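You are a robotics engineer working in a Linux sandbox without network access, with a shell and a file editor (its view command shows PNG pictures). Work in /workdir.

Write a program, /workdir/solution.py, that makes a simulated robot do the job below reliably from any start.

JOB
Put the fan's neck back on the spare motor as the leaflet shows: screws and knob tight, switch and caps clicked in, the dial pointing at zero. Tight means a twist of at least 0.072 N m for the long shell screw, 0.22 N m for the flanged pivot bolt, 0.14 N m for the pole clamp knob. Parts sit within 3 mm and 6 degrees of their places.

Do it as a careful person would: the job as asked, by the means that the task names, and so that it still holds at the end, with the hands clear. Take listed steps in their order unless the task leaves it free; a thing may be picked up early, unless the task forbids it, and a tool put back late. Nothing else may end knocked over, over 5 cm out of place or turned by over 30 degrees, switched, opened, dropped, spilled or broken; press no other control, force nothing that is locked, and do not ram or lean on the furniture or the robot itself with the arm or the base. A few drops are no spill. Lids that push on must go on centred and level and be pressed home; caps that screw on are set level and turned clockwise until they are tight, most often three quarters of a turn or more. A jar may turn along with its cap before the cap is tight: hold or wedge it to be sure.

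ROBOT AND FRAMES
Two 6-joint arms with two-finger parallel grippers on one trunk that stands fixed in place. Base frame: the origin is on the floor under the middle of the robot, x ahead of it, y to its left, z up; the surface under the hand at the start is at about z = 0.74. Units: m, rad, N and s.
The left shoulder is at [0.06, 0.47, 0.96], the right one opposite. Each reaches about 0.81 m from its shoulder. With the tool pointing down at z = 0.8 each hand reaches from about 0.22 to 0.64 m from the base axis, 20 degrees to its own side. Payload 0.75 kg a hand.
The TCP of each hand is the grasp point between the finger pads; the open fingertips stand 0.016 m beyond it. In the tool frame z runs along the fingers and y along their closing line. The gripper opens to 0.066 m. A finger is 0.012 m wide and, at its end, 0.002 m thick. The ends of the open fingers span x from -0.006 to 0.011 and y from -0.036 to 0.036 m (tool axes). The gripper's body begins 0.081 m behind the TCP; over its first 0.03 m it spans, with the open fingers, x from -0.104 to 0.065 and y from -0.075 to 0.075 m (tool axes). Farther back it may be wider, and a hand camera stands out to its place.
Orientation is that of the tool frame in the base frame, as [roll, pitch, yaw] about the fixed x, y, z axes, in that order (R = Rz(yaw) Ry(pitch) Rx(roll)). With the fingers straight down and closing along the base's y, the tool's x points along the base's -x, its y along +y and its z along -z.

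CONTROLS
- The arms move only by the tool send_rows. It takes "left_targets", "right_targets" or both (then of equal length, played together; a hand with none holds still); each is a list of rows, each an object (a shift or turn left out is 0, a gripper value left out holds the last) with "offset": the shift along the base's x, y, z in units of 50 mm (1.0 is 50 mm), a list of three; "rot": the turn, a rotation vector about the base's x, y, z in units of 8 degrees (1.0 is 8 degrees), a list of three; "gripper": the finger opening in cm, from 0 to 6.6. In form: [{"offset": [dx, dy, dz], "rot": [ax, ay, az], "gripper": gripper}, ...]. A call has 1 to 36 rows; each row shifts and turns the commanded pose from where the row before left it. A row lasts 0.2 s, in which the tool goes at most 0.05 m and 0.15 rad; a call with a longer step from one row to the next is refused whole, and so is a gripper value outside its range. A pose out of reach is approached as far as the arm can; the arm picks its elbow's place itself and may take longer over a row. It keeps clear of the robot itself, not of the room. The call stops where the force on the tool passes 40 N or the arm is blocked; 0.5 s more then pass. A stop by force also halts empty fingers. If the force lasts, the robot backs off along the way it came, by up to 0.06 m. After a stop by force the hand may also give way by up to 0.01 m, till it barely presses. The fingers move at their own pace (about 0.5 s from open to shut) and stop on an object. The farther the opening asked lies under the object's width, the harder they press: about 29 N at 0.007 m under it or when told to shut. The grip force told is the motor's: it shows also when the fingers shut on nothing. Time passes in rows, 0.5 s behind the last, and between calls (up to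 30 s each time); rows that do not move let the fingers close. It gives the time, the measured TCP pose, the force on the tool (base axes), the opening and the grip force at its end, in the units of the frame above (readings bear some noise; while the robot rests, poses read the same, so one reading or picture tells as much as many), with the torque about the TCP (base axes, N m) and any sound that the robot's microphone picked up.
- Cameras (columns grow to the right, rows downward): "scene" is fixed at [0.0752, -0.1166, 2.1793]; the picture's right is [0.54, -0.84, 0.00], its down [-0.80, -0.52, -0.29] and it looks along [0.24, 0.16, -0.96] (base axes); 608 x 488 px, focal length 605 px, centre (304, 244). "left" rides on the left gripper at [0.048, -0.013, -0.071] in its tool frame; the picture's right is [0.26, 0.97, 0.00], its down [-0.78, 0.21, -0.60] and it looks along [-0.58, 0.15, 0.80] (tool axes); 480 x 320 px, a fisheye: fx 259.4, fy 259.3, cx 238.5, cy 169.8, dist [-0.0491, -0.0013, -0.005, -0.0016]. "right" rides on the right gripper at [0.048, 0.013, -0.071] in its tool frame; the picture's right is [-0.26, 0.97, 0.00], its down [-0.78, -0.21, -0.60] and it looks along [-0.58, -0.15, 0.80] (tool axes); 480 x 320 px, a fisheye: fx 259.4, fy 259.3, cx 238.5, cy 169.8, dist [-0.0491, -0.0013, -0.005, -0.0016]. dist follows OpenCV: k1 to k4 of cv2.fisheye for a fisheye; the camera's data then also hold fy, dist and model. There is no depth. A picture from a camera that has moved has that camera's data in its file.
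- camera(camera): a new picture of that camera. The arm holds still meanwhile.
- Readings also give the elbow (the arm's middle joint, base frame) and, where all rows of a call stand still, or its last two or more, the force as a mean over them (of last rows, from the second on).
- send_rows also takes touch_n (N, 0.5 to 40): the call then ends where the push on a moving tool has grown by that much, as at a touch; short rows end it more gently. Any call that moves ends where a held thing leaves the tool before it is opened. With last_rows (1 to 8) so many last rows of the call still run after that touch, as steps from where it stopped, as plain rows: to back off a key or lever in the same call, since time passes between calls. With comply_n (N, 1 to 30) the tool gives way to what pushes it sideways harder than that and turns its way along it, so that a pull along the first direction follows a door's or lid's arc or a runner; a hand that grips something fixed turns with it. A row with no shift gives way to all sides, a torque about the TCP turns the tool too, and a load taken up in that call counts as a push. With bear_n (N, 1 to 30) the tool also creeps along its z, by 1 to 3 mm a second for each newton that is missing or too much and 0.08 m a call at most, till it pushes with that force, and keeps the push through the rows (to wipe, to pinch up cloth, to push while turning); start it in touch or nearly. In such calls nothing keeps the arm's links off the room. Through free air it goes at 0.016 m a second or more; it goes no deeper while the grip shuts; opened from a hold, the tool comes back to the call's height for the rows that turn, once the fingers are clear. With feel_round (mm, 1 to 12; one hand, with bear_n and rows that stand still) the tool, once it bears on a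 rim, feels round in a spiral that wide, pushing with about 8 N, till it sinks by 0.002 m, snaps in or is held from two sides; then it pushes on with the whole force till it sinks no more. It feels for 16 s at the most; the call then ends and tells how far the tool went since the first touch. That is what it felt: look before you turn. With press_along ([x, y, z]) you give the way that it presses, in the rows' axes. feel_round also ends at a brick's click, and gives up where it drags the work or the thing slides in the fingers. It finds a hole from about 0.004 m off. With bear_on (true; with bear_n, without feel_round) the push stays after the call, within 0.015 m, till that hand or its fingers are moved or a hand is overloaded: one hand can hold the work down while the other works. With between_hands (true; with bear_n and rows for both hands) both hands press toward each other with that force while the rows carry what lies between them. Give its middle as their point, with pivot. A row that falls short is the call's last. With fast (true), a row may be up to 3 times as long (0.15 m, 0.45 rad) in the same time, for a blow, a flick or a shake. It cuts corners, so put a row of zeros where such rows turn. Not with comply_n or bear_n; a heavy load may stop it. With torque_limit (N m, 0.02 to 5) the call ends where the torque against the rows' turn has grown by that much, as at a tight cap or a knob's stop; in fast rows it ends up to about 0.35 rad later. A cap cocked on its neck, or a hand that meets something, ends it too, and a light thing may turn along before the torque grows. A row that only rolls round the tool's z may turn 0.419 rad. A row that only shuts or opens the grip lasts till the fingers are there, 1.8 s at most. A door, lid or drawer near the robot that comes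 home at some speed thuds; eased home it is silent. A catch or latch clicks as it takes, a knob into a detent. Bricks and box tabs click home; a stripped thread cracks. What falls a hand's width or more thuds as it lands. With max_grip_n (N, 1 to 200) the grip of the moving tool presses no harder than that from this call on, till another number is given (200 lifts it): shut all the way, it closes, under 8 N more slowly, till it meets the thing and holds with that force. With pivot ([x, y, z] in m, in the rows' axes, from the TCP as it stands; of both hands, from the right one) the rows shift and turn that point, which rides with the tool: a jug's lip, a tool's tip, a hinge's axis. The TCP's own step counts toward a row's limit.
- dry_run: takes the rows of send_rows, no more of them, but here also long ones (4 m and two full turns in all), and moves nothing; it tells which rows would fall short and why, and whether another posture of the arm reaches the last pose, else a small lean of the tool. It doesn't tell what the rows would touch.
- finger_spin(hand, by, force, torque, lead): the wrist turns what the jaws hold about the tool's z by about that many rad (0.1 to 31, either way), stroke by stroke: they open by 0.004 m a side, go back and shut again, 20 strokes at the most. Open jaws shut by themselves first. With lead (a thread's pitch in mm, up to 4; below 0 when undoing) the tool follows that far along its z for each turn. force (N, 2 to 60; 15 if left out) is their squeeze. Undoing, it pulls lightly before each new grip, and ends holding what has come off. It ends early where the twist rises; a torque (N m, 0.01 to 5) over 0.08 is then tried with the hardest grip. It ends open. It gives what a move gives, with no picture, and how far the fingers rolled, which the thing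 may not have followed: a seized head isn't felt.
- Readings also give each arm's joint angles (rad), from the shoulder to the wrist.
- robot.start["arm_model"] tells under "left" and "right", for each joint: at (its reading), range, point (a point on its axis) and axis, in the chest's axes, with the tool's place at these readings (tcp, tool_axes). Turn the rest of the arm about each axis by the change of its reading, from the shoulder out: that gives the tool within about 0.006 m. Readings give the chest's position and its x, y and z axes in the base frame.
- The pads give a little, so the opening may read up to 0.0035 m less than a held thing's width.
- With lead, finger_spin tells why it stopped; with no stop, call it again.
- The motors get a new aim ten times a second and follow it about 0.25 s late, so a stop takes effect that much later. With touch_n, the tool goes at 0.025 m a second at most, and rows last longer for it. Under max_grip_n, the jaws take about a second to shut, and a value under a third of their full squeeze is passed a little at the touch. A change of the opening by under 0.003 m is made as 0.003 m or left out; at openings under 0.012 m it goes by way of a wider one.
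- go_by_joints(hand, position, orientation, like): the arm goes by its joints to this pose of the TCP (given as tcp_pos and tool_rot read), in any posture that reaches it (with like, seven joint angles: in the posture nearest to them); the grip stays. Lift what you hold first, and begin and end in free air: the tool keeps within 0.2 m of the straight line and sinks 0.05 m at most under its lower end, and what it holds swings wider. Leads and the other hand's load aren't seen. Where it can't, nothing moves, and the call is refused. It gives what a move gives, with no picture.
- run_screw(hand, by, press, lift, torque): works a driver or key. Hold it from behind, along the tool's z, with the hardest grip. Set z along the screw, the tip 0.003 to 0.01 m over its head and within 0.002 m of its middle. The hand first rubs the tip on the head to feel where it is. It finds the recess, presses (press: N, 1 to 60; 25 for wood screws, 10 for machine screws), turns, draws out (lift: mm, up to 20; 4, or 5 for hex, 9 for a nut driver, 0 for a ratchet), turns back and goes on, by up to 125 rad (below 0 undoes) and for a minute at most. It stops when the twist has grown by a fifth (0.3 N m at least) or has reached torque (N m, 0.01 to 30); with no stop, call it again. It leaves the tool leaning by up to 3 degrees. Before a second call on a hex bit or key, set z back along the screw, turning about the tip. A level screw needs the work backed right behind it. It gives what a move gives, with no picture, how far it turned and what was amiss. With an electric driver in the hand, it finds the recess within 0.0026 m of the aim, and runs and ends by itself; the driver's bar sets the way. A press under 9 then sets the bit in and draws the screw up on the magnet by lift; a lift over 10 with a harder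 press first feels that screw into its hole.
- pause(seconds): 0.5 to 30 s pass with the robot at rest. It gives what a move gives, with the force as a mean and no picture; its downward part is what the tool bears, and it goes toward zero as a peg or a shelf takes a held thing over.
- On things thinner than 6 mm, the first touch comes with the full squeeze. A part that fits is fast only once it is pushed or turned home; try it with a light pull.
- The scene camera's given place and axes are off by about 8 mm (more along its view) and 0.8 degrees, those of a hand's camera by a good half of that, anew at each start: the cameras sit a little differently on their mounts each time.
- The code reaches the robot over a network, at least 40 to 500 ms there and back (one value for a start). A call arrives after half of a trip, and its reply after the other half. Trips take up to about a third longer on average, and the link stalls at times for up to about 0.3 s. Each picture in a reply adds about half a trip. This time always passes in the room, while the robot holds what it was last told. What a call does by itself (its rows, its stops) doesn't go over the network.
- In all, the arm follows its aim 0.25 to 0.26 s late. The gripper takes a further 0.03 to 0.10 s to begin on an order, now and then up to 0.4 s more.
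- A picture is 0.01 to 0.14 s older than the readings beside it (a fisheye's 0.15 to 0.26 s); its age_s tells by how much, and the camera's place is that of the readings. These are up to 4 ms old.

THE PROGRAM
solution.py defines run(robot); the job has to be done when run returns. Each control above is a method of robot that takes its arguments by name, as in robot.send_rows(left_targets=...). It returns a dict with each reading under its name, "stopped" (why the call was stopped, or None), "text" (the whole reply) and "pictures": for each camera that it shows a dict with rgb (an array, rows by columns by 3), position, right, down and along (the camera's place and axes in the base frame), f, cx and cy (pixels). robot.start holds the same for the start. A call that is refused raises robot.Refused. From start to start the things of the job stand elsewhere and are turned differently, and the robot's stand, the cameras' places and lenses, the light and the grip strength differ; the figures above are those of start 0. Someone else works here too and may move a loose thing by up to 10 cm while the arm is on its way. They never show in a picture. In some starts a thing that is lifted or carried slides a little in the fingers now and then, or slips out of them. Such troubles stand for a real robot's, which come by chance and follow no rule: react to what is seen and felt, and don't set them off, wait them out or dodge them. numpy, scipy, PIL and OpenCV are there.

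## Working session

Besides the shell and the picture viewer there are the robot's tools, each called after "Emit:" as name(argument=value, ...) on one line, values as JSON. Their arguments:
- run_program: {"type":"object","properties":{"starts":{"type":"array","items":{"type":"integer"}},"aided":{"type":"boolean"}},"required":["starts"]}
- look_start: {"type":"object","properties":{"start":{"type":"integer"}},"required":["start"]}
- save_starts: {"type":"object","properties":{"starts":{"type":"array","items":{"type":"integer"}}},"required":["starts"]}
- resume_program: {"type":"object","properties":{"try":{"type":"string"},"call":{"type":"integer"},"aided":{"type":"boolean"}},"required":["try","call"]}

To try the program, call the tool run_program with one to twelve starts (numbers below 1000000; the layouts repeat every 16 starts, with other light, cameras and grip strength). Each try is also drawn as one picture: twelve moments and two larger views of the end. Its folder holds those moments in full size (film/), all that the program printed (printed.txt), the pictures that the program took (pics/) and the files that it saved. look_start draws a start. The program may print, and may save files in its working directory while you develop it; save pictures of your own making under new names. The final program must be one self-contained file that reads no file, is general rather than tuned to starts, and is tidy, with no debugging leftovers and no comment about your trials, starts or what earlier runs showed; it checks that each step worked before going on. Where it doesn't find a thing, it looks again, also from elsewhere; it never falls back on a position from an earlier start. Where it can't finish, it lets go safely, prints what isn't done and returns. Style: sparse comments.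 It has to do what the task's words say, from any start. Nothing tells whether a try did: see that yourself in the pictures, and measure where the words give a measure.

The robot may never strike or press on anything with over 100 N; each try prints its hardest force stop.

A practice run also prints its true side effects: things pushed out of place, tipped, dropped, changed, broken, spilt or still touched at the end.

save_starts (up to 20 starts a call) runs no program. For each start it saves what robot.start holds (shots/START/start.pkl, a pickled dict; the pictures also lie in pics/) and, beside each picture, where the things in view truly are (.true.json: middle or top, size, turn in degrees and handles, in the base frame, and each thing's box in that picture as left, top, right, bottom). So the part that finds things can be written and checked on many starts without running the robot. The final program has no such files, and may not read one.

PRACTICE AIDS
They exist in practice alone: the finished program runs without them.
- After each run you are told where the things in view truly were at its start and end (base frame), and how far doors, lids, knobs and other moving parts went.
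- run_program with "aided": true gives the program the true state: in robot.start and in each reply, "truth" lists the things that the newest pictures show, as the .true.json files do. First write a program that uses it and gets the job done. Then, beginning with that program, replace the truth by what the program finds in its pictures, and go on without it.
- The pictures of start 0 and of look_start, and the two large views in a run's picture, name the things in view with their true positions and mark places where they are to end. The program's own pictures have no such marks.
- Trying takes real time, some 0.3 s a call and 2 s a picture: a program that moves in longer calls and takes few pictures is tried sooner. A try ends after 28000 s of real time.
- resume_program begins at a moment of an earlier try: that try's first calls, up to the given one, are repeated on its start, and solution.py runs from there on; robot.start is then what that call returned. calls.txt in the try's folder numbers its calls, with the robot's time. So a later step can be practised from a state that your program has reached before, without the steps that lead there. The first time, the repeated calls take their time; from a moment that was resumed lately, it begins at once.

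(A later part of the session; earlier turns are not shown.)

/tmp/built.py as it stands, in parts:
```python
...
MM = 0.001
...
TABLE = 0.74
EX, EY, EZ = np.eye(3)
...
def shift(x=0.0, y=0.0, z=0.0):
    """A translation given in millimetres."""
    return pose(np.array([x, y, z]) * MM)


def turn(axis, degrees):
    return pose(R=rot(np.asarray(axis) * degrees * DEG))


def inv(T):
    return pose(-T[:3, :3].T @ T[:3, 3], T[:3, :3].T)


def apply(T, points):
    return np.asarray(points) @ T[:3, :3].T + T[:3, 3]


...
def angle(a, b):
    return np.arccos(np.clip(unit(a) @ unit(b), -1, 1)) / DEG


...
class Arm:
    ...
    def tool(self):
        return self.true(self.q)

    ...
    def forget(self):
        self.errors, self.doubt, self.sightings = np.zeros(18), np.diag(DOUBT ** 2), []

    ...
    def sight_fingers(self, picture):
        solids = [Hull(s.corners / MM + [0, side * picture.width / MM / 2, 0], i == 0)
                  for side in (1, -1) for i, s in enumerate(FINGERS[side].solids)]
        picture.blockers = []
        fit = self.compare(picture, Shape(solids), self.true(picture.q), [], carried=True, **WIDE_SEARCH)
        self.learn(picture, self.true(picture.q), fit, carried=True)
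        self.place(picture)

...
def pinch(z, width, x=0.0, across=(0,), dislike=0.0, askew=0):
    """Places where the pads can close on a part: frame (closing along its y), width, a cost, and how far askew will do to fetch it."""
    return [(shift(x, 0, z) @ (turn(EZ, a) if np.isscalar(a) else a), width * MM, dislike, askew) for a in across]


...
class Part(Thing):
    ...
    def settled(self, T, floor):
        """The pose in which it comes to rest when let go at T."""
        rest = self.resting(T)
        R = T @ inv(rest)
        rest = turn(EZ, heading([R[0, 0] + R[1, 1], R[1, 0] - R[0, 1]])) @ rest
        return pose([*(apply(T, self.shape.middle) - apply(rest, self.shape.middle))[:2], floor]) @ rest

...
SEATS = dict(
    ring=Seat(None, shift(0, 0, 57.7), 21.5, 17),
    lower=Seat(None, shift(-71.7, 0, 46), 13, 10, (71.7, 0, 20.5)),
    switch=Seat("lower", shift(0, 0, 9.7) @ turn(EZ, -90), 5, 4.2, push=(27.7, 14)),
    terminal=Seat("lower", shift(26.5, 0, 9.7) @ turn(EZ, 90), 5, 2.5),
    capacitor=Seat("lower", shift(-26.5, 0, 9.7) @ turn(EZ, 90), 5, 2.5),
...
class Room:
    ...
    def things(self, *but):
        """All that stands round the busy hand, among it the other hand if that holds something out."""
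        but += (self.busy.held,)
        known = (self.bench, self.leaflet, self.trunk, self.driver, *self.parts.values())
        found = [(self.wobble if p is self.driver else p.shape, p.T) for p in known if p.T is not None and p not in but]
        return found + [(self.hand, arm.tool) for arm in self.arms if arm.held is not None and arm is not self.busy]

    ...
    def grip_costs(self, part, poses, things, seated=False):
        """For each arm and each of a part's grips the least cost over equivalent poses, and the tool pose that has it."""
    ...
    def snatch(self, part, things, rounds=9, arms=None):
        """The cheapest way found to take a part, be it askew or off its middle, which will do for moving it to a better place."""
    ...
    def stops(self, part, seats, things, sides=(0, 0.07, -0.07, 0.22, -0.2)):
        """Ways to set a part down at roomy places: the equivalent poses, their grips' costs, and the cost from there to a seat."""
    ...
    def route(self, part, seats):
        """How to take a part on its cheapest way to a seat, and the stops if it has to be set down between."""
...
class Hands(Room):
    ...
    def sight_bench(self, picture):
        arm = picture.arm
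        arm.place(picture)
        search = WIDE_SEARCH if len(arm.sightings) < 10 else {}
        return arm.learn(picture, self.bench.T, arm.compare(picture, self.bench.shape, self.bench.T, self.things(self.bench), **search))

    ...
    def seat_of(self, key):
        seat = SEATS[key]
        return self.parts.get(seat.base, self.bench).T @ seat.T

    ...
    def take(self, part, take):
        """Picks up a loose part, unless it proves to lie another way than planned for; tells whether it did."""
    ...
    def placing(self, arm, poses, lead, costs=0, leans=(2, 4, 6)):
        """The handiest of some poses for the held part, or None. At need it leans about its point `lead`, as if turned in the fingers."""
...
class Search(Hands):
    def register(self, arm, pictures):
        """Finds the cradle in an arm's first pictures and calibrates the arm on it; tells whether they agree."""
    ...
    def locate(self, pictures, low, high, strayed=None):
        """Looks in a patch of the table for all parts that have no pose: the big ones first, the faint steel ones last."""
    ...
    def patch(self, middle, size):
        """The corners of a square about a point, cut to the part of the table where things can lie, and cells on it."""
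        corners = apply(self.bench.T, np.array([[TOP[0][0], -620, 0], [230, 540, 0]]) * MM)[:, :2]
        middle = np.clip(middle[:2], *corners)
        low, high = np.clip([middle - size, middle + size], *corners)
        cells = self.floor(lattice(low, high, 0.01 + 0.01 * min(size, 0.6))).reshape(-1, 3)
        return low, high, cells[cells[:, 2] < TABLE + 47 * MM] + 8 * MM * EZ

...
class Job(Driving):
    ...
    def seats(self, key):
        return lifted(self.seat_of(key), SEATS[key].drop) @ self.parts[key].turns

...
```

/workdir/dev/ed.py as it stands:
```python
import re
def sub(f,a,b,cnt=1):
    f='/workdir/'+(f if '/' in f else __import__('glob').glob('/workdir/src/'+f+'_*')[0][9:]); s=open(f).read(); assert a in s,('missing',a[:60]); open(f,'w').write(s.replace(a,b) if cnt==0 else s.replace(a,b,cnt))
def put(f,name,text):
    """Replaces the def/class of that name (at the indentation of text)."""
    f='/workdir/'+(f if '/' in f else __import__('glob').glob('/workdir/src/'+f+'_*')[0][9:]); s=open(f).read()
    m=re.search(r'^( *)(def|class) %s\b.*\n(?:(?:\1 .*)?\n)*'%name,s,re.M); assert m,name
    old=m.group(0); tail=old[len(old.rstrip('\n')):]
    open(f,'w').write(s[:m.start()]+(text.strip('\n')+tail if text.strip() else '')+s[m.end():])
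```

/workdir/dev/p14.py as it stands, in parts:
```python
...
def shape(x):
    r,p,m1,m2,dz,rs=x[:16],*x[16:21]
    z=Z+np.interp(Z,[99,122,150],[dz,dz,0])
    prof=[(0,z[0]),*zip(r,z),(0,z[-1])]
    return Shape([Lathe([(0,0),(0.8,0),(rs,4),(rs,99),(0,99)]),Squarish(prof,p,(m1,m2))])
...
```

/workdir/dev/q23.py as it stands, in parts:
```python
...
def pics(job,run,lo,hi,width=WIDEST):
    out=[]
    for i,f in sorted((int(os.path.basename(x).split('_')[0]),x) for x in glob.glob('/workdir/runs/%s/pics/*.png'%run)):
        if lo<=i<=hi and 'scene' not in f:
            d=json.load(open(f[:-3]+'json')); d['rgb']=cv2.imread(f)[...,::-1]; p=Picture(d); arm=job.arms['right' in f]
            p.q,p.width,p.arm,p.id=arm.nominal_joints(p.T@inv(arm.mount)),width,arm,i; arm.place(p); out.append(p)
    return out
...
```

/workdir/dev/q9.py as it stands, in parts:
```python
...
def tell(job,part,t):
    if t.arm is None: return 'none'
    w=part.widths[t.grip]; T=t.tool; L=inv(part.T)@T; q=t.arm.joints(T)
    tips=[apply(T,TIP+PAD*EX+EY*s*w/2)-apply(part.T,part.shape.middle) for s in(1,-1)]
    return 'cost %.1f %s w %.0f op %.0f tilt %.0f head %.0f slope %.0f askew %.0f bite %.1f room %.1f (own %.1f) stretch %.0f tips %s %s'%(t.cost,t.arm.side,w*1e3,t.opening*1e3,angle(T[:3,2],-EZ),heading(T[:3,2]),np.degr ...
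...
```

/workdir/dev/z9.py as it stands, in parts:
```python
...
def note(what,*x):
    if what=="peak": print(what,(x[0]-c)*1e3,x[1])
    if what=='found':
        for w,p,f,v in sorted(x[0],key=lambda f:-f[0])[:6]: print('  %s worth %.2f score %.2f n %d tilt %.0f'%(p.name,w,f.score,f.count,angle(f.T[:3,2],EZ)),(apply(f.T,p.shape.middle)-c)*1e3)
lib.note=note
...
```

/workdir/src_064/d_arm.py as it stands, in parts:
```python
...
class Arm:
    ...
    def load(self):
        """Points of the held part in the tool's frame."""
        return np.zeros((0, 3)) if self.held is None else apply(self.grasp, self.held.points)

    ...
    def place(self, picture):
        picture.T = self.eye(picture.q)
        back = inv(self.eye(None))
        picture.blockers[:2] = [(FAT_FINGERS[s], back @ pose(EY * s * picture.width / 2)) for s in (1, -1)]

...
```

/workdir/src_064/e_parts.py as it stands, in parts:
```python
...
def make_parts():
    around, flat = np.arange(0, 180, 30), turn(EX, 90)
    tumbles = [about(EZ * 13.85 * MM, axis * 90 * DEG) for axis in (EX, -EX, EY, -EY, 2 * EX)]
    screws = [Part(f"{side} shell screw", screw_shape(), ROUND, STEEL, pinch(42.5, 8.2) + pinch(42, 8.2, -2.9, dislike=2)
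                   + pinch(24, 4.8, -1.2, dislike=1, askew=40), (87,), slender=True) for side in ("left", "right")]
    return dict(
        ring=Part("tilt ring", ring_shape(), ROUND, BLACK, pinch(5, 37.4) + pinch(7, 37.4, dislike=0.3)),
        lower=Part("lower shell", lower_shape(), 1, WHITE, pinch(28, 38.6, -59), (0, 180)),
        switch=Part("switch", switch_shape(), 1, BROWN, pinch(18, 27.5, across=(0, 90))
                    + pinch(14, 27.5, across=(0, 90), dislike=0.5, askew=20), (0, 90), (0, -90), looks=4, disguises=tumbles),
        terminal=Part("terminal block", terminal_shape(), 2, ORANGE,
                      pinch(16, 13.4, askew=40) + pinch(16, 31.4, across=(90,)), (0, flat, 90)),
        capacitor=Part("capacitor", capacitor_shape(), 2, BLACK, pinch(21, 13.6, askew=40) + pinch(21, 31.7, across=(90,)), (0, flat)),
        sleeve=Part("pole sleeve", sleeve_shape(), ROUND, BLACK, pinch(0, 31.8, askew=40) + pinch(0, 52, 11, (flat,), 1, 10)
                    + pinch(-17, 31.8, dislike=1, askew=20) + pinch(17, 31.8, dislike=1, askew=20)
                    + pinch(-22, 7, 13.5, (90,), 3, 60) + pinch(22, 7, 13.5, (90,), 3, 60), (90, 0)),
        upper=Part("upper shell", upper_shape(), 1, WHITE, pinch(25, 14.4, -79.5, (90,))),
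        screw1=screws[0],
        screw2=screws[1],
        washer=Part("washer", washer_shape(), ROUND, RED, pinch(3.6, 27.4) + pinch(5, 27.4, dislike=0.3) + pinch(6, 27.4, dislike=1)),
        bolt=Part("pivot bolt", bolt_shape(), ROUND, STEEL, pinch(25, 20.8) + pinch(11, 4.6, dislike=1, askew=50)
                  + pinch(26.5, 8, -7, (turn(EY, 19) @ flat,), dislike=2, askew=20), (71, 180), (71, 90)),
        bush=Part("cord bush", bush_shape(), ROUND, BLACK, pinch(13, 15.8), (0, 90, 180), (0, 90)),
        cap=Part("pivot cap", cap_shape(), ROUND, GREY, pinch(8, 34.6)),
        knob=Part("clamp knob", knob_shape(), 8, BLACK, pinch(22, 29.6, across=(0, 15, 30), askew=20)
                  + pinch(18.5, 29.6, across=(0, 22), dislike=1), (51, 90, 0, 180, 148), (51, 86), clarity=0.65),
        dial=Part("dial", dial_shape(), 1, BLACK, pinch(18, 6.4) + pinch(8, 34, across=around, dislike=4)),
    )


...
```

View /tmp/a.png

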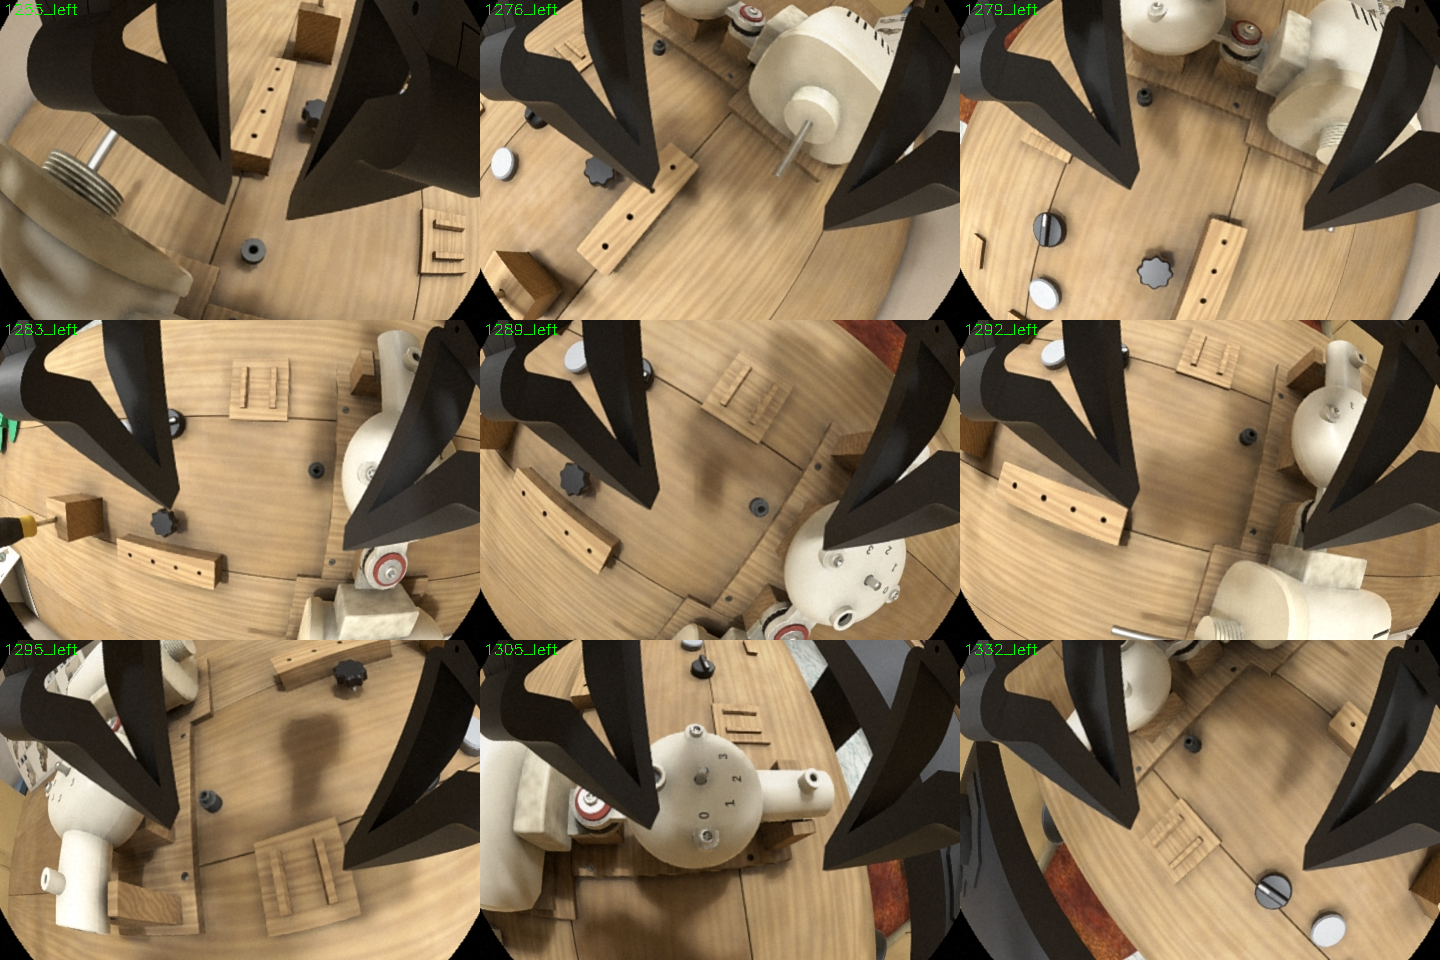

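```bash
cd /workdir/dev; export OMP_NUM_THREADS=1 OPENBLAS_NUM_THREADS=1 PYTHONPATH=.:$PYTHONPATH
cat q9.py | head -30; grep -n "def allows" -A12 ../src/d_arm.py;  grep -n "def stretch" -A6 ../src/d_arm.py; grep -n "def joints" -A22 ../src/d_arm.py; grep -n "limits" ../src/d_arm.py; grep -n "^REACH" ../src/*.py
cat > q26.py <<'EOF'
from q23 import *
job=load('063_start612','end')
for k in list(SEATS)[:11]: job.parts[k].T=job.seat_of(k); job.parts[k].fitted=True
b=job.parts['bush']; print(b.T.round(3)); print(job.bench.T.round(3))
P=pics(job,'064_start628',1276,1332)
for p in P: job.sight_bench(p)
for p in P: p.arm.place(p)
b.T=None; b.last_seen=[]
low,high,_=job.patch(np.array([0.45,0.25,TABLE]),0.14); job.locate(P,low,high); print(b.T.round(4),b.sure); print((inv(job.bench.T)@b.T).round(4))
pickle.dump(b.T,open('/tmp/bush.pkl','wb'))
print(job.snatch(b,job.things(b))[:1]); print(job.route(b,job.seats('bush'))[0][:1])
EOF
python q26.py
```

```text
from lib import *
def load(run,st):
    S=pickle.load(open('/workdir/runs/%s/state_%s.pkl'%(run,st),'rb')); job=Job(Stub(S['start'])); job.bench.T=S['bench']
    for k,v in S['parts'].items(): job.parts[k].T,job.parts[k].sure,job.parts[k].fitted=v
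    job.leaflet.T=S['leaflet']; job.driver.T=S['driver']
    for a,x in zip(job.arms,S['arms']): a.__dict__.update(x)
    return job
def tell(job,part,t):
    if t.arm is None: return 'none'
    w=part.widths[t.grip]; T=t.tool; L=inv(part.T)@T; q=t.arm.joints(T)
    tips=[apply(T,TIP+PAD*EX+EY*s*w/2)-apply(part.T,part.shape.middle) for s in(1,-1)]
    return 'cost %.1f %s w %.0f op %.0f tilt %.0f head %.0f slope %.0f askew %.0f bite %.1f room %.1f (own %.1f) stretch %.0f tips %s %s'%(t.cost,t.arm.side,w*1e3,t.opening*1e3,angle(T[:3,2],-EZ),heading(T[:3,2]),np.degrees(np.arcsin(T[2,1])),np.degrees(np.arccos(abs(L[2,1]))),part.bite(T[None],np.array([w]))[0]*1e3,job.clearance(t.arm,q[None],t.opening,job.things(part))[0]*1e3,job.clearance(t.arm,q[None],t.opening,[(part.shape,part.T)])[0]*1e3,t.arm.stretch(q)*1e3,(tips[0]*1e3).round(),(tips[1]*1e3).round())
if __name__=='__main__':
  for run in sys.argv[2:]:
    job=load(run,'lower'); part=job.parts[sys.argv[1]]; print(run,apply(part.T,part.shape.middle)*1e3,'axis',heading(part.T[:3,2]))
    for i in range(3):
        print(' ',tell(job,part,job.snatch(part,job.things(part))))
    print('  R',tell(job,part,job.snatch(part,job.things(part),9,job.arms[1:])))
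    print('  R-drv',tell(job,part,job.snatch(part,job.things(part,job.driver),9,job.arms[1:])))
    print('  L-sw',tell(job,part,job.snatch(part,job.things(part,job.parts['switch'],job.parts['screw1'],job.parts['screw2']),9,job.arms[:1])))
111:    def allows(self, q):
112-        within = ((q > self.limits[0]) & (q < self.limits[1])).all(-1)
113-        return within & (self.stretch(q) < REACH) & (self.stretch(q) > 0.17) & (q[..., 4] > 0.2) & (np.abs(q[..., [0, 3]]) < 1.9).all(-1)
114-
115-    def jacobian(self, q, point=(0, 0, 0)):
116-        """How a point of the tool moves and turns with each joint, in the room's axes."""
117-        T = self.true(q + np.vstack([np.zeros(6), np.eye(6) * 1e-6])) @ pose(point)
118-        return adjoint(pose(R=T[0, :3, :3])) @ small_log(inv(T[0]) @ T[1:]).T / 1e-6
119-
120-    @property
121-    def tool(self):
122-        return self.true(self.q)
123-
103:    def stretch(self, q):
104-        upper, fore, _ = self.links
105-        return np.sqrt(upper ** 2 + fore ** 2 + 2 * upper * fore * np.cos(q[..., 2]))
106-
107-    def unsteadiness(self, q):
108-        """The nearer the arm is to being straight, the more its elbow jitters."""
109-        return 8 * np.exp((self.stretch(q) - REACH) / (30 * MM))
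100:    def joints(self, T):
101-        return self.nominal_joints(inv(self.base(self.errors)) @ T) - self.errors[6:12]
102-
103-    def stretch(self, q):
104-        upper, fore, _ = self.links
105-        return np.sqrt(upper ** 2 + fore ** 2 + 2 * upper * fore * np.cos(q[..., 2]))
106-
107-    def unsteadiness(self, q):
108-        """The nearer the arm is to being straight, the more its elbow jitters."""
109-        return 8 * np.exp((self.stretch(q) - REACH) / (30 * MM))
110-
111-    def allows(self, q):
112-        within = ((q > self.limits[0]) & (q < self.limits[1])).all(-1)
113-        return within & (self.stretch(q) < REACH) & (self.stretch(q) > 0.17) & (q[..., 4] > 0.2) & (np.abs(q[..., [0, 3]]) < 1.9).all(-1)
114-
115-    def jacobian(self, q, point=(0, 0, 0)):
116-        """How a point of the tool moves and turns with each joint, in the room's axes."""
117-        T = self.true(q + np.vstack([np.zeros(6), np.eye(6) * 1e-6])) @ pose(point)
118-        return adjoint(pose(R=T[0, :3, :3])) @ small_log(inv(T[0]) @ T[1:]).T / 1e-6
119-
120-    @property
121-    def tool(self):
122-        return self.true(self.q)
64:        self.limits = np.sort(self.zeros + self.signs * np.array(model["range"])[real].T, 0) + [[1], [-1]] * LEEWAY
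112:        within = ((q > self.limits[0]) & (q < self.limits[1])).all(-1)
../src/d_arm.py:9:REACH = 0.6
[[ 0.    1.    0.    0.52]
 [-1.   -0.    0.    0.22]
 [ 0.   -0.    1.    0.74]
 [ 0.    0.    0.    1.  ]]
[[ 1.    0.04  0.    0.5 ]
 [-0.04  1.    0.    0.31]
 [ 0.    0.    1.    0.74]
 [ 0.    0.    0.    1.  ]]Traceback (most recent call last):
  File "/workdir/dev/q26.py", line 9, in <module>
    low,high,_=job.patch(np.array([0.45,0.25,TABLE]),0.14); job.locate(P,low,high); print(b.T.round(4),b.sure); print((inv(job.bench.T)@b.T).round(4))
                                                                                          ^^^^^^^^^
AttributeError: 'NoneType' object has no attribute 'round'
```

```bash
cd /workdir/dev; export OMP_NUM_THREADS=1 OPENBLAS_NUM_THREADS=1 PYTHONPATH=.:$PYTHONPATH
grep -n "def cradle_shape" -A14 ../src/b_shapes.py; grep -n "def upper_shape" -A12 ../src/b_shapes.py; grep -n "def bush_shape" -A6 ../src/b_shapes.py; grep -n "def nominal_joints" -A22 ../src/d_arm.py
cat > q26.py <<'EOF'
from q23 import *
import time
job=load('063_start612','end')
for k in list(SEATS)[:11]: job.parts[k].T=job.seat_of(k); job.parts[k].fitted=True
b=job.parts['bush']; R=inv(job.bench.T)@b.T; print(R[:3,3]*1000, job.arms[0].limits)
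for y in (-54,-58,-62,-66,-72,-80):
    R[:2,3]=(-0.072,y*MM); b.T=job.bench.T@R; t=time.time()
    print(y,tell(job,b,job.snatch(b,job.things(b))),'%.1fs'%(time.time()-t))
EOF
python q26.py
```

```text
17:def cradle_shape():
18-    plate, seat, cheek, gap, side, step, saddle = 9.4, 55.8, 71.9, 19.9, 33.0, 40.1, (-167.4, -145.7)
19-    solids = [
20-        box((-175.3, step), 91.0, (0, plate)),
21-        box((step, 181.0), (-71.6, 87.4), (0, plate)),
22-        box((-99.5, -44.5), 59.0, (plate, 45.4)),
23-        box(saddle, 2 * gap, (plate, seat), False),
24-        box(saddle, (gap, side), (plate, cheek)),
25-        box(saddle, (-side, -gap), (plate, cheek)),
26-        box((-13.5, 13.1), 30.8, (plate, 48.5)),
27-    ]
28-    marks = [circle(3.7, plate + 0.3, x, y) for x in (-129.6, 20.5) for y in (-37.9, 37.9)]
29-    marks += [line((x, -gap, seat), (x, gap, seat)) for x in saddle]
30-    return Shape(solids, marks)
31-
120:def upper_shape():
121-    top, hole, end, pipe, post = 30.3, 3.9, -106.1, 19.4, 34.8
122-    dome = Lathe([(45, 0), (48, 0), (47.9, 8), (45.5, 15), (42.2, 21), (38.2, 26), (34, 28.5), (27, top), (hole, top),
123-                  (hole, 28), (27, 28), (40, 19)])
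124-    trough = Lathe([(13, end), (pipe, end), (pipe, -42), (16, -42), (16, end + 2), (13, end + 2)], lying(0), -1)
125-    boss, bore, boss_top = 7.1, 3.2, 29.5
126-    solids = [tube(boss, 22, boss_top, bore, shift(y=y)) for y in (-post, post)]
127-    solids += [tube(8.3, 22, 36.4, 5.7, shift(31.0)), tube(7.2, 17, 31.0, 3.5, shift(-79.5))]
128-    return Shape([dome, trough] + solids)
129-
130-
131-def switch_shape():
132-    side, height = 27.5, 27.7
144:def bush_shape():
145-    neck, hole = 6.3, 3.2
146-    return Shape([tube(4.9, 0, neck, hole), tube(8.0, neck, 17.8, hole)])
147-
148-
149-def bolt_shape():
150-    return Shape([tube(2.3, 0, 23.8), tube(10.4, 23.8, 25.3), tube(4.7, 25.3, 29.3)])
83:    def nominal_joints(self, T):
84-        upper, fore, hand = self.links
85-        v = T[..., :3, 3] - hand * T[..., :3, 2] - self.shoulder
86-        waist = np.arctan2(v[..., 1], v[..., 0])
87-        elbow = np.arccos(np.clip(((v * v).sum(-1) - upper ** 2 - fore ** 2) / (2 * upper * fore), -1, 1))
88-        shoulder = -np.arctan2(v[..., 2], np.hypot(v[..., 0], v[..., 1])) - np.arctan2(fore * np.sin(elbow), upper + fore * np.cos(elbow))
89-        M = spun(1, -shoulder - elbow) @ spun(2, -waist) @ T @ spun(1, -np.pi / 2)
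90-        wrist = np.arctan2(M[..., 1, 0], -M[..., 2, 0]), np.arccos(np.clip(M[..., 0, 0], -1, 1)), np.arctan2(M[..., 0, 1], M[..., 0, 2])
91-        return np.stack([waist, shoulder, elbow, *wrist], -1)
92-
93-    def base(self, errors):
94-        return pose(self.shoulder) @ exp(errors[:6]) @ pose(-self.shoulder)
95-
96-    def true(self, q, errors=None):
97-        errors = self.errors if errors is None else errors
98-        return self.base(errors) @ self.nominal(q + errors[6:12])
99-
100-    def joints(self, T):
101-        return self.nominal_joints(inv(self.base(self.errors)) @ T) - self.errors[6:12]
102-
103-    def stretch(self, q):
104-        upper, fore, _ = self.links
105-        return np.sqrt(upper ** 2 + fore ** 2 + 2 * upper * fore * np.cos(q[..., 2]))
[ 22.65 -88.83  -0.29] [[-3.   -3.19 -0.11 -3.   -1.78 -3.01]
 [ 3.   -0.16  2.86  3.    2.15  3.  ]]
-54 cost 1.6 left w 16 op 23 tilt 30 head 77 slope -1 askew 89 bite 7.0 room 3.2 (own 2.9) stretch 465 tips [ 8. -1.  2.] [-7.  3.  2.] 0.6s
-58 cost 1.2 left w 16 op 23 tilt 23 head 84 slope 2 askew 88 bite 7.0 room 5.2 (own 3.0) stretch 466 tips [8. 1. 2.] [-8.  1.  1.] 0.6s
-62 cost 1.0 left w 16 op 23 tilt 18 head 89 slope 0 askew 90 bite 7.0 room 2.2 (own 2.8) stretch 464 tips [8. 1. 2.] [-8.  1.  2.] 0.6s
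-66 cost 0.9 left w 16 op 23 tilt 12 head 102 slope 1 askew 89 bite 8.5 room 3.2 (own 2.8) stretch 462 tips [7. 3. 0.] [-8. -1.  0.] 0.6s
-72 cost 0.8 left w 16 op 23 tilt 12 head 110 slope -1 askew 89 bite 7.0 room 5.5 (own 2.9) stretch 469 tips [7. 3. 1.] [-8. -1.  2.] 0.6s
-80 cost 0.8 left w 16 op 23 tilt 15 head 137 slope -0 askew 90 bite 7.0 room 3.7 (own 2.8) stretch 491 tips [5. 6. 2.] [-6. -5.  2.] 0.6s
```

```bash
cd /workdir/dev; export OMP_NUM_THREADS=1 OPENBLAS_NUM_THREADS=1 PYTHONPATH=.:$PYTHONPATH
cat > q26.py <<'EOF'
from q23 import *
import time,lib
job=load('063_start612','end')
for k in list(SEATS)[:11]: job.parts[k].T=job.seat_of(k); job.parts[k].fitted=True
b=job.parts['bush']; R=inv(job.bench.T)@b.T
for y in (-54,-62):
    R[:2,3]=(-0.072,y*MM); b.T=job.bench.T@R; t=time.time(); take,stops=job.route(b,job.seats('bush'))
    print(y,take.cost,stops is None,tell(job,b,take),'%.1fs'%(time.time()-t))
# recalibrate on this start's own pictures
arm=job.arms[0]; arm.forget(); job.bench.T=None
P=pics(job,'064_start628',1,30); P=[p for p in P if p.arm is arm][:4]; print([p.id for p in P])
for p in P: arm.sight_fingers(p)
for p in P: arm.place(p)
print(job.register(arm,P),job.bench.T.round(3))
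P=[p for p in pics(job,'064_start628',31,110) if p.arm is arm]
for p in P: job.sight_bench(p)
for k in list(SEATS)[:11]: job.parts[k].T=job.seat_of(k)
def note(what,*a):
    if what=='found':
        for w,p,fit,views in sorted(a[0],key=lambda f:-f[0])[:7]: print('   %s worth %.2f score %.2f n %d'%(p.name,w,fit.score,fit.count),'z',fit.T[:3,2].round(1),(apply(inv(job.bench.T)@fit.T,p.shape.middle)*1000).round())
lib.note=note
mid=apply(job.bench.T,[0.022,-0.089,0])
for lo in (1276,1289,1302,1314,1326):
    P=pics(job,'064_start628',lo,lo+8)
    for p in P: job.sight_bench(p)
    for p in P: p.arm.place(p)
    for k in ('bush','cap','knob','dial'): job.parts[k].T=None
    low,high,_=job.patch(mid,0.14); print(lo); job.locate(P,low,high,b); print('=>',b.sure,b.T is not None and (apply(inv(job.bench.T)@b.T,b.shape.middle)*1000).round())
    if b.T is not None: mid=b.T[:3,3]
EOF
python q26.py
```

```text
-54 0.757993723284236 True cost 0.8 left w 16 op 23 tilt 22 head 90 slope -0 askew 90 bite 7.0 room 2.4 (own 2.8) stretch 469 tips [8. 1. 2.] [-8.  1.  2.] 0.2s
-62 0.445202889899367 True cost 0.4 left w 16 op 23 tilt 15 head 105 slope -0 askew 90 bite 7.0 room 2.4 (own 2.8) stretch 468 tips [7. 3. 2.] [-8. -1.  2.] 0.2s
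[6, 10, 13, 17]
True [[ 1.    0.03  0.    0.5 ]
 [-0.03  1.    0.    0.31]
 [ 0.    0.    1.    0.74]
 [ 0.    0.    0.    1.  ]]
1276
   cord bush worth 3.57 score 0.51 n 289 z [ 0.  0. -1.] [-70. -64.   9.]
   dial worth 3.37 score 0.59 n 163 z [-0. -0.  1.] [-111. -223.   12.]
   dial worth 3.36 score 0.59 n 162 z [-0.  0.  1.] [-111. -223.   12.]
   dial worth 3.36 score 0.59 n 163 z [-0. -0.  1.] [-111. -223.   12.]
   cord bush worth 2.89 score 0.43 n 215 z [ 0. -0.  1.] [-70. -64.   8.]
   clamp knob worth 2.76 score 0.41 n 205 z [ 0. -0.  1.] [  -3. -217.   13.]
   dial worth 2.47 score 0.39 n 159 z [-0. -0.  1.] [-111. -223.   11.]
=> True [-70. -64.   9.]
1289
   cord bush worth 3.76 score 0.52 n 309 z [ 0.  0. -1.] [-70. -64.   9.]
   cord bush worth 3.75 score 0.53 n 313 z [ 0.  0. -1.] [-70. -64.   9.]
   cord bush worth 2.48 score 0.33 n 225 z [0. 0. 1.] [-71. -65.   8.]
   clamp knob worth 2.41 score 0.42 n 133 z [-0. -0.  1.] [  -3. -217.   13.]
   cord bush worth 1.80 score 0.22 n 203 z [-1.  0. -0.] [-70. -64.   9.]
   cord bush worth 1.80 score 0.21 n 212 z [0.2 1.  0. ] [-70. -64.   8.]
   cord bush worth 1.62 score 0.18 n 190 z [ 0.1 -1.   0. ] [-70. -62.   8.]
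   dial worth 0.56 score 0.19 n 105 z [-0.  0.  1.] [-108. -221.   11.]
=> True [-70. -64.   9.]
1302
   dial worth 3.26 score 0.50 n 396 z [-0. -0.  1.] [-111. -223.   12.]
   cord bush worth 3.24 score 0.47 n 213 z [ 0.  0. -1.] [-70. -64.   9.]
   cord bush worth 3.20 score 0.46 n 210 z [ 0. -0. -1.] [-70. -64.   9.]
   cord bush worth 2.20 score 0.32 n 153 z [-0. -0.  1.] [-70. -65.   9.]
   cord bush worth 1.60 score 0.24 n 135 z [-1.  0.  0.] [-70. -64.   8.]
   cord bush worth 1.58 score 0.20 n 125 z [0. 1. 0.] [-70. -65.   8.]
   cord bush worth 1.40 score 0.24 n 138 z [ 0. -1.  0.] [-70. -59.   8.]
=> True [-70. -64.   9.]
1314
   cord bush worth 3.17 score 0.45 n 195 z [ 0.  0. -1.] [-70. -64.   9.]
   cord bush worth 3.16 score 0.44 n 195 z [ 0.  0. -1.] [-70. -64.   9.]
   dial worth 3.13 score 0.55 n 141 z [-0. -0.  1.] [-111. -223.   12.]
   cord bush worth 2.63 score 0.40 n 131 z [-0. -0.  1.] [-69. -65.   8.]
   clamp knob worth 2.56 score 0.44 n 146 z [-0. -0.  1.] [  -3. -217.   13.]
   cord bush worth 1.72 score 0.22 n 110 z [-1.   0.2 -0. ] [-70. -65.   8.]
   cord bush worth 1.65 score 0.19 n 110 z [-0.1 -1.  -0. ] [-70. -63.   8.]
=> True [-70. -64.   9.]
1326
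   dial worth 3.76 score 0.51 n 467 z [-0. -0.  1.] [-111. -223.   12.]
   cord bush worth 3.63 score 0.48 n 322 z [ 0.  0. -1.] [-70. -64.   9.]
   cord bush worth 3.62 score 0.49 n 327 z [ 0.  0. -1.] [-70. -64.   9.]
   cord bush worth 3.06 score 0.43 n 233 z [ 0. -0.  1.] [-70. -65.   9.]
   cord bush worth 2.03 score 0.27 n 186 z [ 0. -1. -0.] [-70. -63.   8.]
   cord bush worth 1.77 score 0.23 n 187 z [ 1.  0. -0.] [-71. -64.   8.]
   cord bush worth 1.74 score 0.22 n 198 z [-0.4  0.9  0. ] [-70. -64.   8.]
   clamp knob worth 0.63 score 0.20 n 126 z [ 0.2 -1.   0. ] [  59. -173.   40.]
   clamp knob worth 0.58 score 0.18 n 157 z [ 0.2 -1.   0. ] [  44. -177.   41.]
   clamp knob worth 0.25 score 0.18 n 134 z [ 0.8 -0.1  0.6] [  54. -182.   36.]
=> True [-70. -64.   9.]
```

```bash
cd /workdir/dev; export OMP_NUM_THREADS=1 OPENBLAS_NUM_THREADS=1 PYTHONPATH=.:$PYTHONPATH
cat > q26.py <<'EOF'
from q23 import *
import time,lib
job=load('063_start612','end')
for k in list(SEATS)[:11]: job.parts[k].T=job.seat_of(k); job.parts[k].fitted=True
b=job.parts['bush']
print(len(b.grips),sorted(set(np.round([angle(g[:3,2],-EZ) for g in b.grips]))))
for x,y in ((-70,-64),(22,-89),(-150,-250)):
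  for flip in (180,):
    b.T=job.bench.T@shift(x,y)@b.rests[2]; t=time.time(); seats=job.seats('bush'); take,stops=job.route(b,seats)
    print(x,y,take.cost,stops is None,tell(job,b,take),'%.1fs'%(time.time()-t)); things=job.things(b)
    print('  snatch',tell(job,b,job.snatch(b,things)))
    first,tools=job.grip_costs(b,b.T@b.turns,things); print('  first',first.round(1))
    poses,there,remaining=job.stops(b,seats,things); print('  remaining',remaining.round(1)); print('  z',poses[:,0,2,2].round(1))
    print('  via',(first+(there+remaining[:,None,None]).min(0)).round(1))
EOF
python q26.py
```

```text
48 [np.float64(0.0), np.float64(8.0), np.float64(15.0), np.float64(23.0), np.float64(30.0), np.float64(38.0), np.float64(45.0), np.float64(53.0), np.float64(60.0), np.float64(68.0), np.float64(75.0), np.float64(83.0), np.float64(90.0), np.float64(97.0), np.float64(105.0), np.float64(112.0), np.float64(120.0), np.float64(127.0), np.float64(135.0), np.float64(142.0), np.float64(150.0), np.float64(157.0), np.float64(165.0), np.float64(172.0), np.float64(180.0)]
-70 -64 inf True cost inf left w 16 op 23 tilt 0 head -2 slope 0 askew 90 bite 8.5 room -16.8 (own 2.8) stretch 430 tips [ 0.  8. -6.] [-0. -8. -6.] 1.6s
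  snatch cost 1.5 left w 16 op 23 tilt 21 head 117 slope 0 askew 90 bite 8.5 room 1.4 (own 1.4) stretch 495 tips [ 6.  6. -6.] [-8. -2. -6.]
  first [[inf inf inf inf inf inf inf inf inf inf inf inf inf inf inf inf inf inf inf inf inf inf inf inf inf inf inf inf inf inf inf inf inf inf inf inf inf inf inf inf inf inf inf inf inf inf 0.7 inf]
 [inf inf inf inf inf inf inf inf inf inf inf inf inf inf inf inf inf inf inf inf inf inf inf inf inf inf inf inf inf inf inf inf inf inf inf inf inf inf inf inf inf inf inf inf inf inf inf inf]]
  remaining [1.1 6.5 5.5 5.7 6.1 5.8 6.7 6.3 6.3 inf 1.  5.5 5.5 5.6 6.6 5.6 5.5 5.8 6.1 inf 1.8 6.3 6.5 5.6 5.7 6.6 6.8 6.3 6.2 inf 1.1 6.7 6.7 inf 6.6 6.7 6.7 inf 6.  inf 2.1 6.2 6.2 5.6 5.7 6.6 6.8 6.3 6.2 inf]
  z [ 1.  0.  0.  0.  0.  0.  0.  0.  0. -1.  1.  0.  0.  0.  0.  0.  0.  0.  0. -1.  1.  0.  0.  0.  0.  0.  0.  0.  0. -1.  1.  0.  0.  0.  0.  0.  0.  0.  0. -1.  1.  0.  0.  0.  0.  0.  0.  0.  0. -1.]
  via [[inf inf inf inf inf inf inf inf inf inf inf inf inf inf inf inf inf inf inf inf inf inf inf inf inf inf inf inf inf inf inf inf inf inf inf inf inf inf inf inf inf inf inf inf inf inf inf inf]
 [inf inf inf inf inf inf inf inf inf inf inf inf inf inf inf inf inf inf inf inf inf inf inf inf inf inf inf inf inf inf inf inf inf inf inf inf inf inf inf inf inf inf inf inf inf inf inf inf]]
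22 -89 inf True cost inf left w 16 op 23 tilt 0 head -2 slope 0 askew 90 bite 8.5 room 4.8 (own 2.8) stretch 522 tips [ 8. -0. -6.] [-8.  0. -6.] 1.5s
  snatch cost 0.7 left w 16 op 23 tilt 8 head 106 slope -0 askew 90 bite 8.5 room 3.3 (own 2.9) stretch 542 tips [ 7.  3. -6.] [-8. -0. -6.]
  first [[0.  0.1 0.8 inf inf inf inf inf inf inf inf inf inf inf inf inf inf inf inf inf inf inf inf inf inf inf inf inf inf inf inf inf inf inf inf inf inf inf inf inf inf inf inf inf inf inf 0.6 0.2]
 [inf inf inf inf inf inf inf inf inf inf inf inf inf inf inf inf inf inf inf inf inf inf inf inf inf inf inf inf inf inf inf inf inf inf inf inf inf inf inf inf inf inf inf inf inf inf inf inf]]
  remaining [1.1 6.5 5.5 5.7 6.1 5.8 6.7 6.3 6.3 inf 1.  5.5 5.5 5.6 6.6 5.6 5.5 5.8 6.1 inf 1.8 6.3 6.5 5.6 5.7 6.6 6.8 6.3 6.2 inf 1.1 6.7 6.7 inf 6.6 6.7 6.7 inf 6.  inf 2.1 6.2 6.2 5.6 5.7 6.6 6.8 6.3 6.2 inf]
  z [ 1.  0.  0.  0.  0.  0.  0.  0.  0. -1.  1.  0.  0.  0.  0.  0.  0.  0.  0. -1.  1.  0.  0.  0.  0.  0.  0.  0.  0. -1.  1.  0.  0.  0.  0.  0.  0.  0.  0. -1.  1.  0.  0.  0.  0.  0.  0.  0.  0. -1.]
  via [[inf inf inf inf inf inf inf inf inf inf inf inf inf inf inf inf inf inf inf inf inf inf inf inf inf inf inf inf inf inf inf inf inf inf inf inf inf inf inf inf inf inf inf inf inf inf inf inf]
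 [inf inf inf inf inf inf inf inf inf inf inf inf inf inf inf inf inf inf inf inf inf inf inf inf inf inf inf inf inf inf inf inf inf inf inf inf inf inf inf inf inf inf inf inf inf inf inf inf]]
-150 -250 inf True cost inf left w 16 op 23 tilt 0 head -2 slope 0 askew 90 bite 8.5 room 8.0 (own 2.8) stretch 495 tips [ 6.  5. -6.] [-6. -5. -6.] 1.5s
  snatch cost 0.5 left w 16 op 23 tilt 2 head -48 slope 0 askew 90 bite 8.5 room 6.5 (own 2.8) stretch 487 tips [ 7.  4. -6.] [-7. -4. -7.]
  first [[0.  0.1 0.8 inf inf inf inf inf inf inf inf inf inf inf inf inf inf inf inf inf inf inf inf inf inf inf inf inf inf inf inf inf inf inf inf inf inf inf inf inf inf inf inf inf inf inf 0.6 0.1]
 [inf 1.2 1.  inf inf inf inf inf inf inf inf inf inf inf inf inf inf inf inf inf inf inf inf inf inf inf inf inf inf inf inf inf inf inf inf inf inf inf inf inf inf inf inf inf inf inf 0.6 inf]]
  remaining [1.1 6.5 5.5 5.7 6.1 5.8 6.7 6.3 6.3 inf 1.  5.5 5.5 5.6 6.6 5.6 5.5 5.8 6.1 inf 1.8 6.3 6.5 5.6 5.7 6.6 6.8 6.3 6.2 inf 1.1 6.7 6.7 inf 6.6 6.7 6.7 inf 6.  inf 2.1 6.2 6.2 5.6 5.7 6.6 6.8 6.3 6.2 inf]
  z [ 1.  0.  0.  0.  0.  0.  0.  0.  0. -1.  1.  0.  0.  0.  0.  0.  0.  0.  0. -1.  1.  0.  0.  0.  0.  0.  0.  0.  0. -1.  1.  0.  0.  0.  0.  0.  0.  0.  0. -1.  1.  0.  0.  0.  0.  0.  0.  0.  0. -1.]
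  via [[inf inf inf inf inf inf inf inf inf inf inf inf inf inf inf inf inf inf inf inf inf inf inf inf inf inf inf inf inf inf inf inf inf inf inf inf inf inf inf inf inf inf inf inf inf inf inf inf]
 [inf inf inf inf inf inf inf inf inf inf inf inf inf inf inf inf inf inf inf inf inf inf inf inf inf inf inf inf inf inf inf inf inf inf inf inf inf inf inf inf inf inf inf inf inf inf inf inf]]
```

```bash
cd /workdir/dev; export OMP_NUM_THREADS=1 OPENBLAS_NUM_THREADS=1 PYTHONPATH=.:$PYTHONPATH
python - <<'EOF'
from ed import *
sub('e','pinch(13, 15.8), (0, 90, 180), (0, 90))','pinch(13, 15.8) + pinch(9.5, 15.8, dislike=4), (0, 90, 180), (0, 90))')
EOF
cat > q27.py <<'EOF'
from q23 import *
import time,lib
def legs(job,key,T):
    p=job.parts[key]; p.T=T; out=[]
    for _ in range(5):
        take,stops=job.route(p,job.seats(key))
        if not np.isfinite(take.cost): return out+['NONE']
        out.append('%s %.1f t%.0f w%.0f d%g'%(take.arm.side[0],take.cost,angle(take.tool[:3,2],-EZ),p.widths[take.grip]*1e3,p.dislikes[take.grip]))
        if not stops: return out
        arm=take.arm; arm.held,arm.grasp,arm.width=p,inv(take.tool)@p.T,p.widths[take.grip]; job.busy=arm
        goal=job.placing(arm,np.concatenate(stops[0]),p.shape.middle,np.repeat(np.minimum(stops[2],30),p.fold),(4,8,15,25,40,60)); arm.held=None
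        if goal is None: return out+['NOPLACE']
        p.T=p.settled(goal,TABLE); out.append('->z%.1f'%p.T[2,2])
    return out+['LOOP']
for key in sys.argv[1:] or SEATS:
    job=load('063_start612','end'); keys=list(SEATS); i=keys.index(key)
    for k in keys: job.parts[k].T,job.parts[k].fitted=(job.seat_of(k),True) if keys.index(k)<i else (None,False)
    p=job.parts[key]
    for rest in p.rests:
        for x,y,yaw in ((-150,-250,0),(-100,-330,130)) if key!='bush' else ((-150,-250,0),(-70,-64,130),(-60,-400,70)):
            print(key,'z%.1f'%rest[2,2],(x,y),*legs(job,key,job.bench.T@shift(x,y)@turn(EZ,yaw)@rest),sep=' | ',flush=True)
EOF
(timeout 400 python q27.py bush knob bolt screw1 cap dial > /tmp/o1.txt 2>&1 &  timeout 400 python q27.py lower switch terminal capacitor sleeve > /tmp/o2.txt 2>&1; wait); cat /tmp/o1.txt /tmp/o2.txt
```

```text
bush | z1.0 | (-150, -250) | l 0.0 t0 w16 d0
bush | z1.0 | (-70, -64) | l 0.4 t15 w16 d0
bush | z1.0 | (-60, -400) | r 0.1 t8 w16 d0 | ->z1.0 | l 0.0 t0 w16 d0
bush | z0.0 | (-150, -250) | l 1.0 t30 w16 d0
bush | z0.0 | (-70, -64) | l 5.1 t48 w16 d0 | ->z0.0 | l 2.1 t45 w16 d0
bush | z0.0 | (-60, -400) | r 0.6 t8 w16 d0 | ->z0.0 | l 2.1 t45 w16 d0
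bush | z-1.0 | (-150, -250) | l 4.9 t53 w16 d4 | ->z0.0 | l 2.1 t45 w16 d0
bush | z-1.0 | (-70, -64) | l 4.9 t53 w16 d4 | ->z0.0 | l 2.1 t45 w16 d0
bush | z-1.0 | (-60, -400) | l 4.8 t53 w16 d4 | ->z0.0 | l 2.1 t45 w16 d0
knob | z0.6 | (-150, -250) | l 0.5 t21 w30 d0
knob | z0.6 | (-100, -330) | l 0.5 t21 w30 d0
knob | z0.0 | (-150, -250) | l 0.5 t23 w30 d0 | ->z0.6 | l 0.8 t29 w30 d0
knob | z0.0 | (-100, -330) | l 0.2 t15 w30 d0 | ->z0.6 | l 0.5 t21 w30 d0
knob | z1.0 | (-150, -250) | l 0.0 t0 w30 d0
knob | z1.0 | (-100, -330) | l 0.1 t8 w30 d0
knob | z-1.0 | (-150, -250) | l 3.4 t53 w30 d1 | ->z0.0 | r 0.2 t15 w30 d0 | ->z0.6 | l 0.5 t21 w30 d0
knob | z-1.0 | (-100, -330) | l 3.4 t53 w30 d1 | ->z0.0 | r 0.2 t15 w30 d0 | ->z0.6 | l 0.5 t21 w30 d0
knob | z-0.8 | (-150, -250) | l 0.8 t28 w30 d0 | ->z0.0 | r 0.5 t23 w30 d0 | ->z0.6 | l 0.9 t29 w30 d0
knob | z-0.8 | (-100, -330) | l 0.5 t21 w30 d0 | ->z0.0 | r 0.2 t15 w30 d0 | ->z0.6 | l 0.5 t21 w30 d0
bolt | z0.3 | (-150, -250) | l 0.7 t26 w21 d0
bolt | z0.3 | (-100, -330) | l 0.9 t26 w21 d0
bolt | z-1.0 | (-150, -250) | r 2.6 t45 w5 d1 | ->z0.3 | l 0.8 t26 w21 d0
bolt | z-1.0 | (-100, -330) | r 2.6 t45 w5 d1 | ->z0.3 | l 0.8 t26 w21 d0
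screw1 | z0.1 | (-150, -250) | l 0.0 t5 w8 d0 | ->z0.1 | l 2.8 t42 w8 d2
screw1 | z0.1 | (-100, -330) | r 0.7 t3 w8 d0 | ->z0.1 | l 2.8 t42 w8 d2
cap | z1.0 | (-150, -250) | l 0.0 t0 w35 d0
cap | z1.0 | (-100, -330) | l 0.1 t8 w35 d0
dial | z1.0 | (-150, -250) | l 0.0 t0 w6 d0
dial | z1.0 | (-100, -330) | l 0.1 t8 w6 d0
lower | z1.0 | (-150, -250) | l 0.0 t0 w39 d0
lower | z1.0 | (-100, -330) | l 0.5 t23 w39 d0
lower | z-1.0 | (-150, -250) | NONE
lower | z-1.0 | (-100, -330) | NONE
switch | z1.0 | (-150, -250) | l 0.0 t0 w28 d0
switch | z1.0 | (-100, -330) | l 0.2 t8 w28 d0
switch | z0.0 | (-150, -250) | l 1.0 t30 w28 d0 | ->z1.0 | l 0.0 t0 w28 d0
switch | z0.0 | (-100, -330) | l 0.1 t0 w28 d0 | ->z0.0 | l 2.1 t45 w28 d0
terminal | z1.0 | (-150, -250) | l 0.0 t0 w31 d0
terminal | z1.0 | (-100, -330) | l 0.6 t0 w31 d0
terminal | z0.0 | (-150, -250) | r 2.5 t45 w31 d0 | ->z1.0 | l 0.0 t0 w31 d0
terminal | z0.0 | (-100, -330) | r 0.1 t8 w31 d0 | ->z0.0 | l 2.4 t45 w31 d0 | ->z1.0 | l 0.0 t0 w31 d0
terminal | z0.0 | (-150, -250) | l 1.0 t30 w13 d0 | ->z1.0 | l 0.0 t0 w31 d0
terminal | z0.0 | (-100, -330) | l 0.1 t0 w13 d0 | ->z0.0 | l 2.1 t45 w13 d0 | ->z1.0 | l 0.0 t0 w31 d0
capacitor | z1.0 | (-150, -250) | l 0.0 t0 w32 d0
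capacitor | z1.0 | (-100, -330) | l 0.6 t0 w32 d0
capacitor | z0.0 | (-150, -250) | r 2.4 t45 w32 d0 | ->z1.0 | l 0.0 t0 w32 d0
capacitor | z0.0 | (-100, -330) | r 0.2 t8 w32 d0 | ->z0.0 | l 1.8 t38 w32 d0
sleeve | z0.0 | (-150, -250) | l 0.0 t0 w32 d0
sleeve | z0.0 | (-100, -330) | l 0.5 t8 w32 d0
sleeve | z1.0 | (-150, -250) | r 2.1 t45 w32 d0 | ->z0.0 | l 0.0 t0 w32 d0
sleeve | z1.0 | (-100, -330) | r 2.0 t45 w32 d0 | ->z0.0 | l 0.0 t0 w32 d0
```

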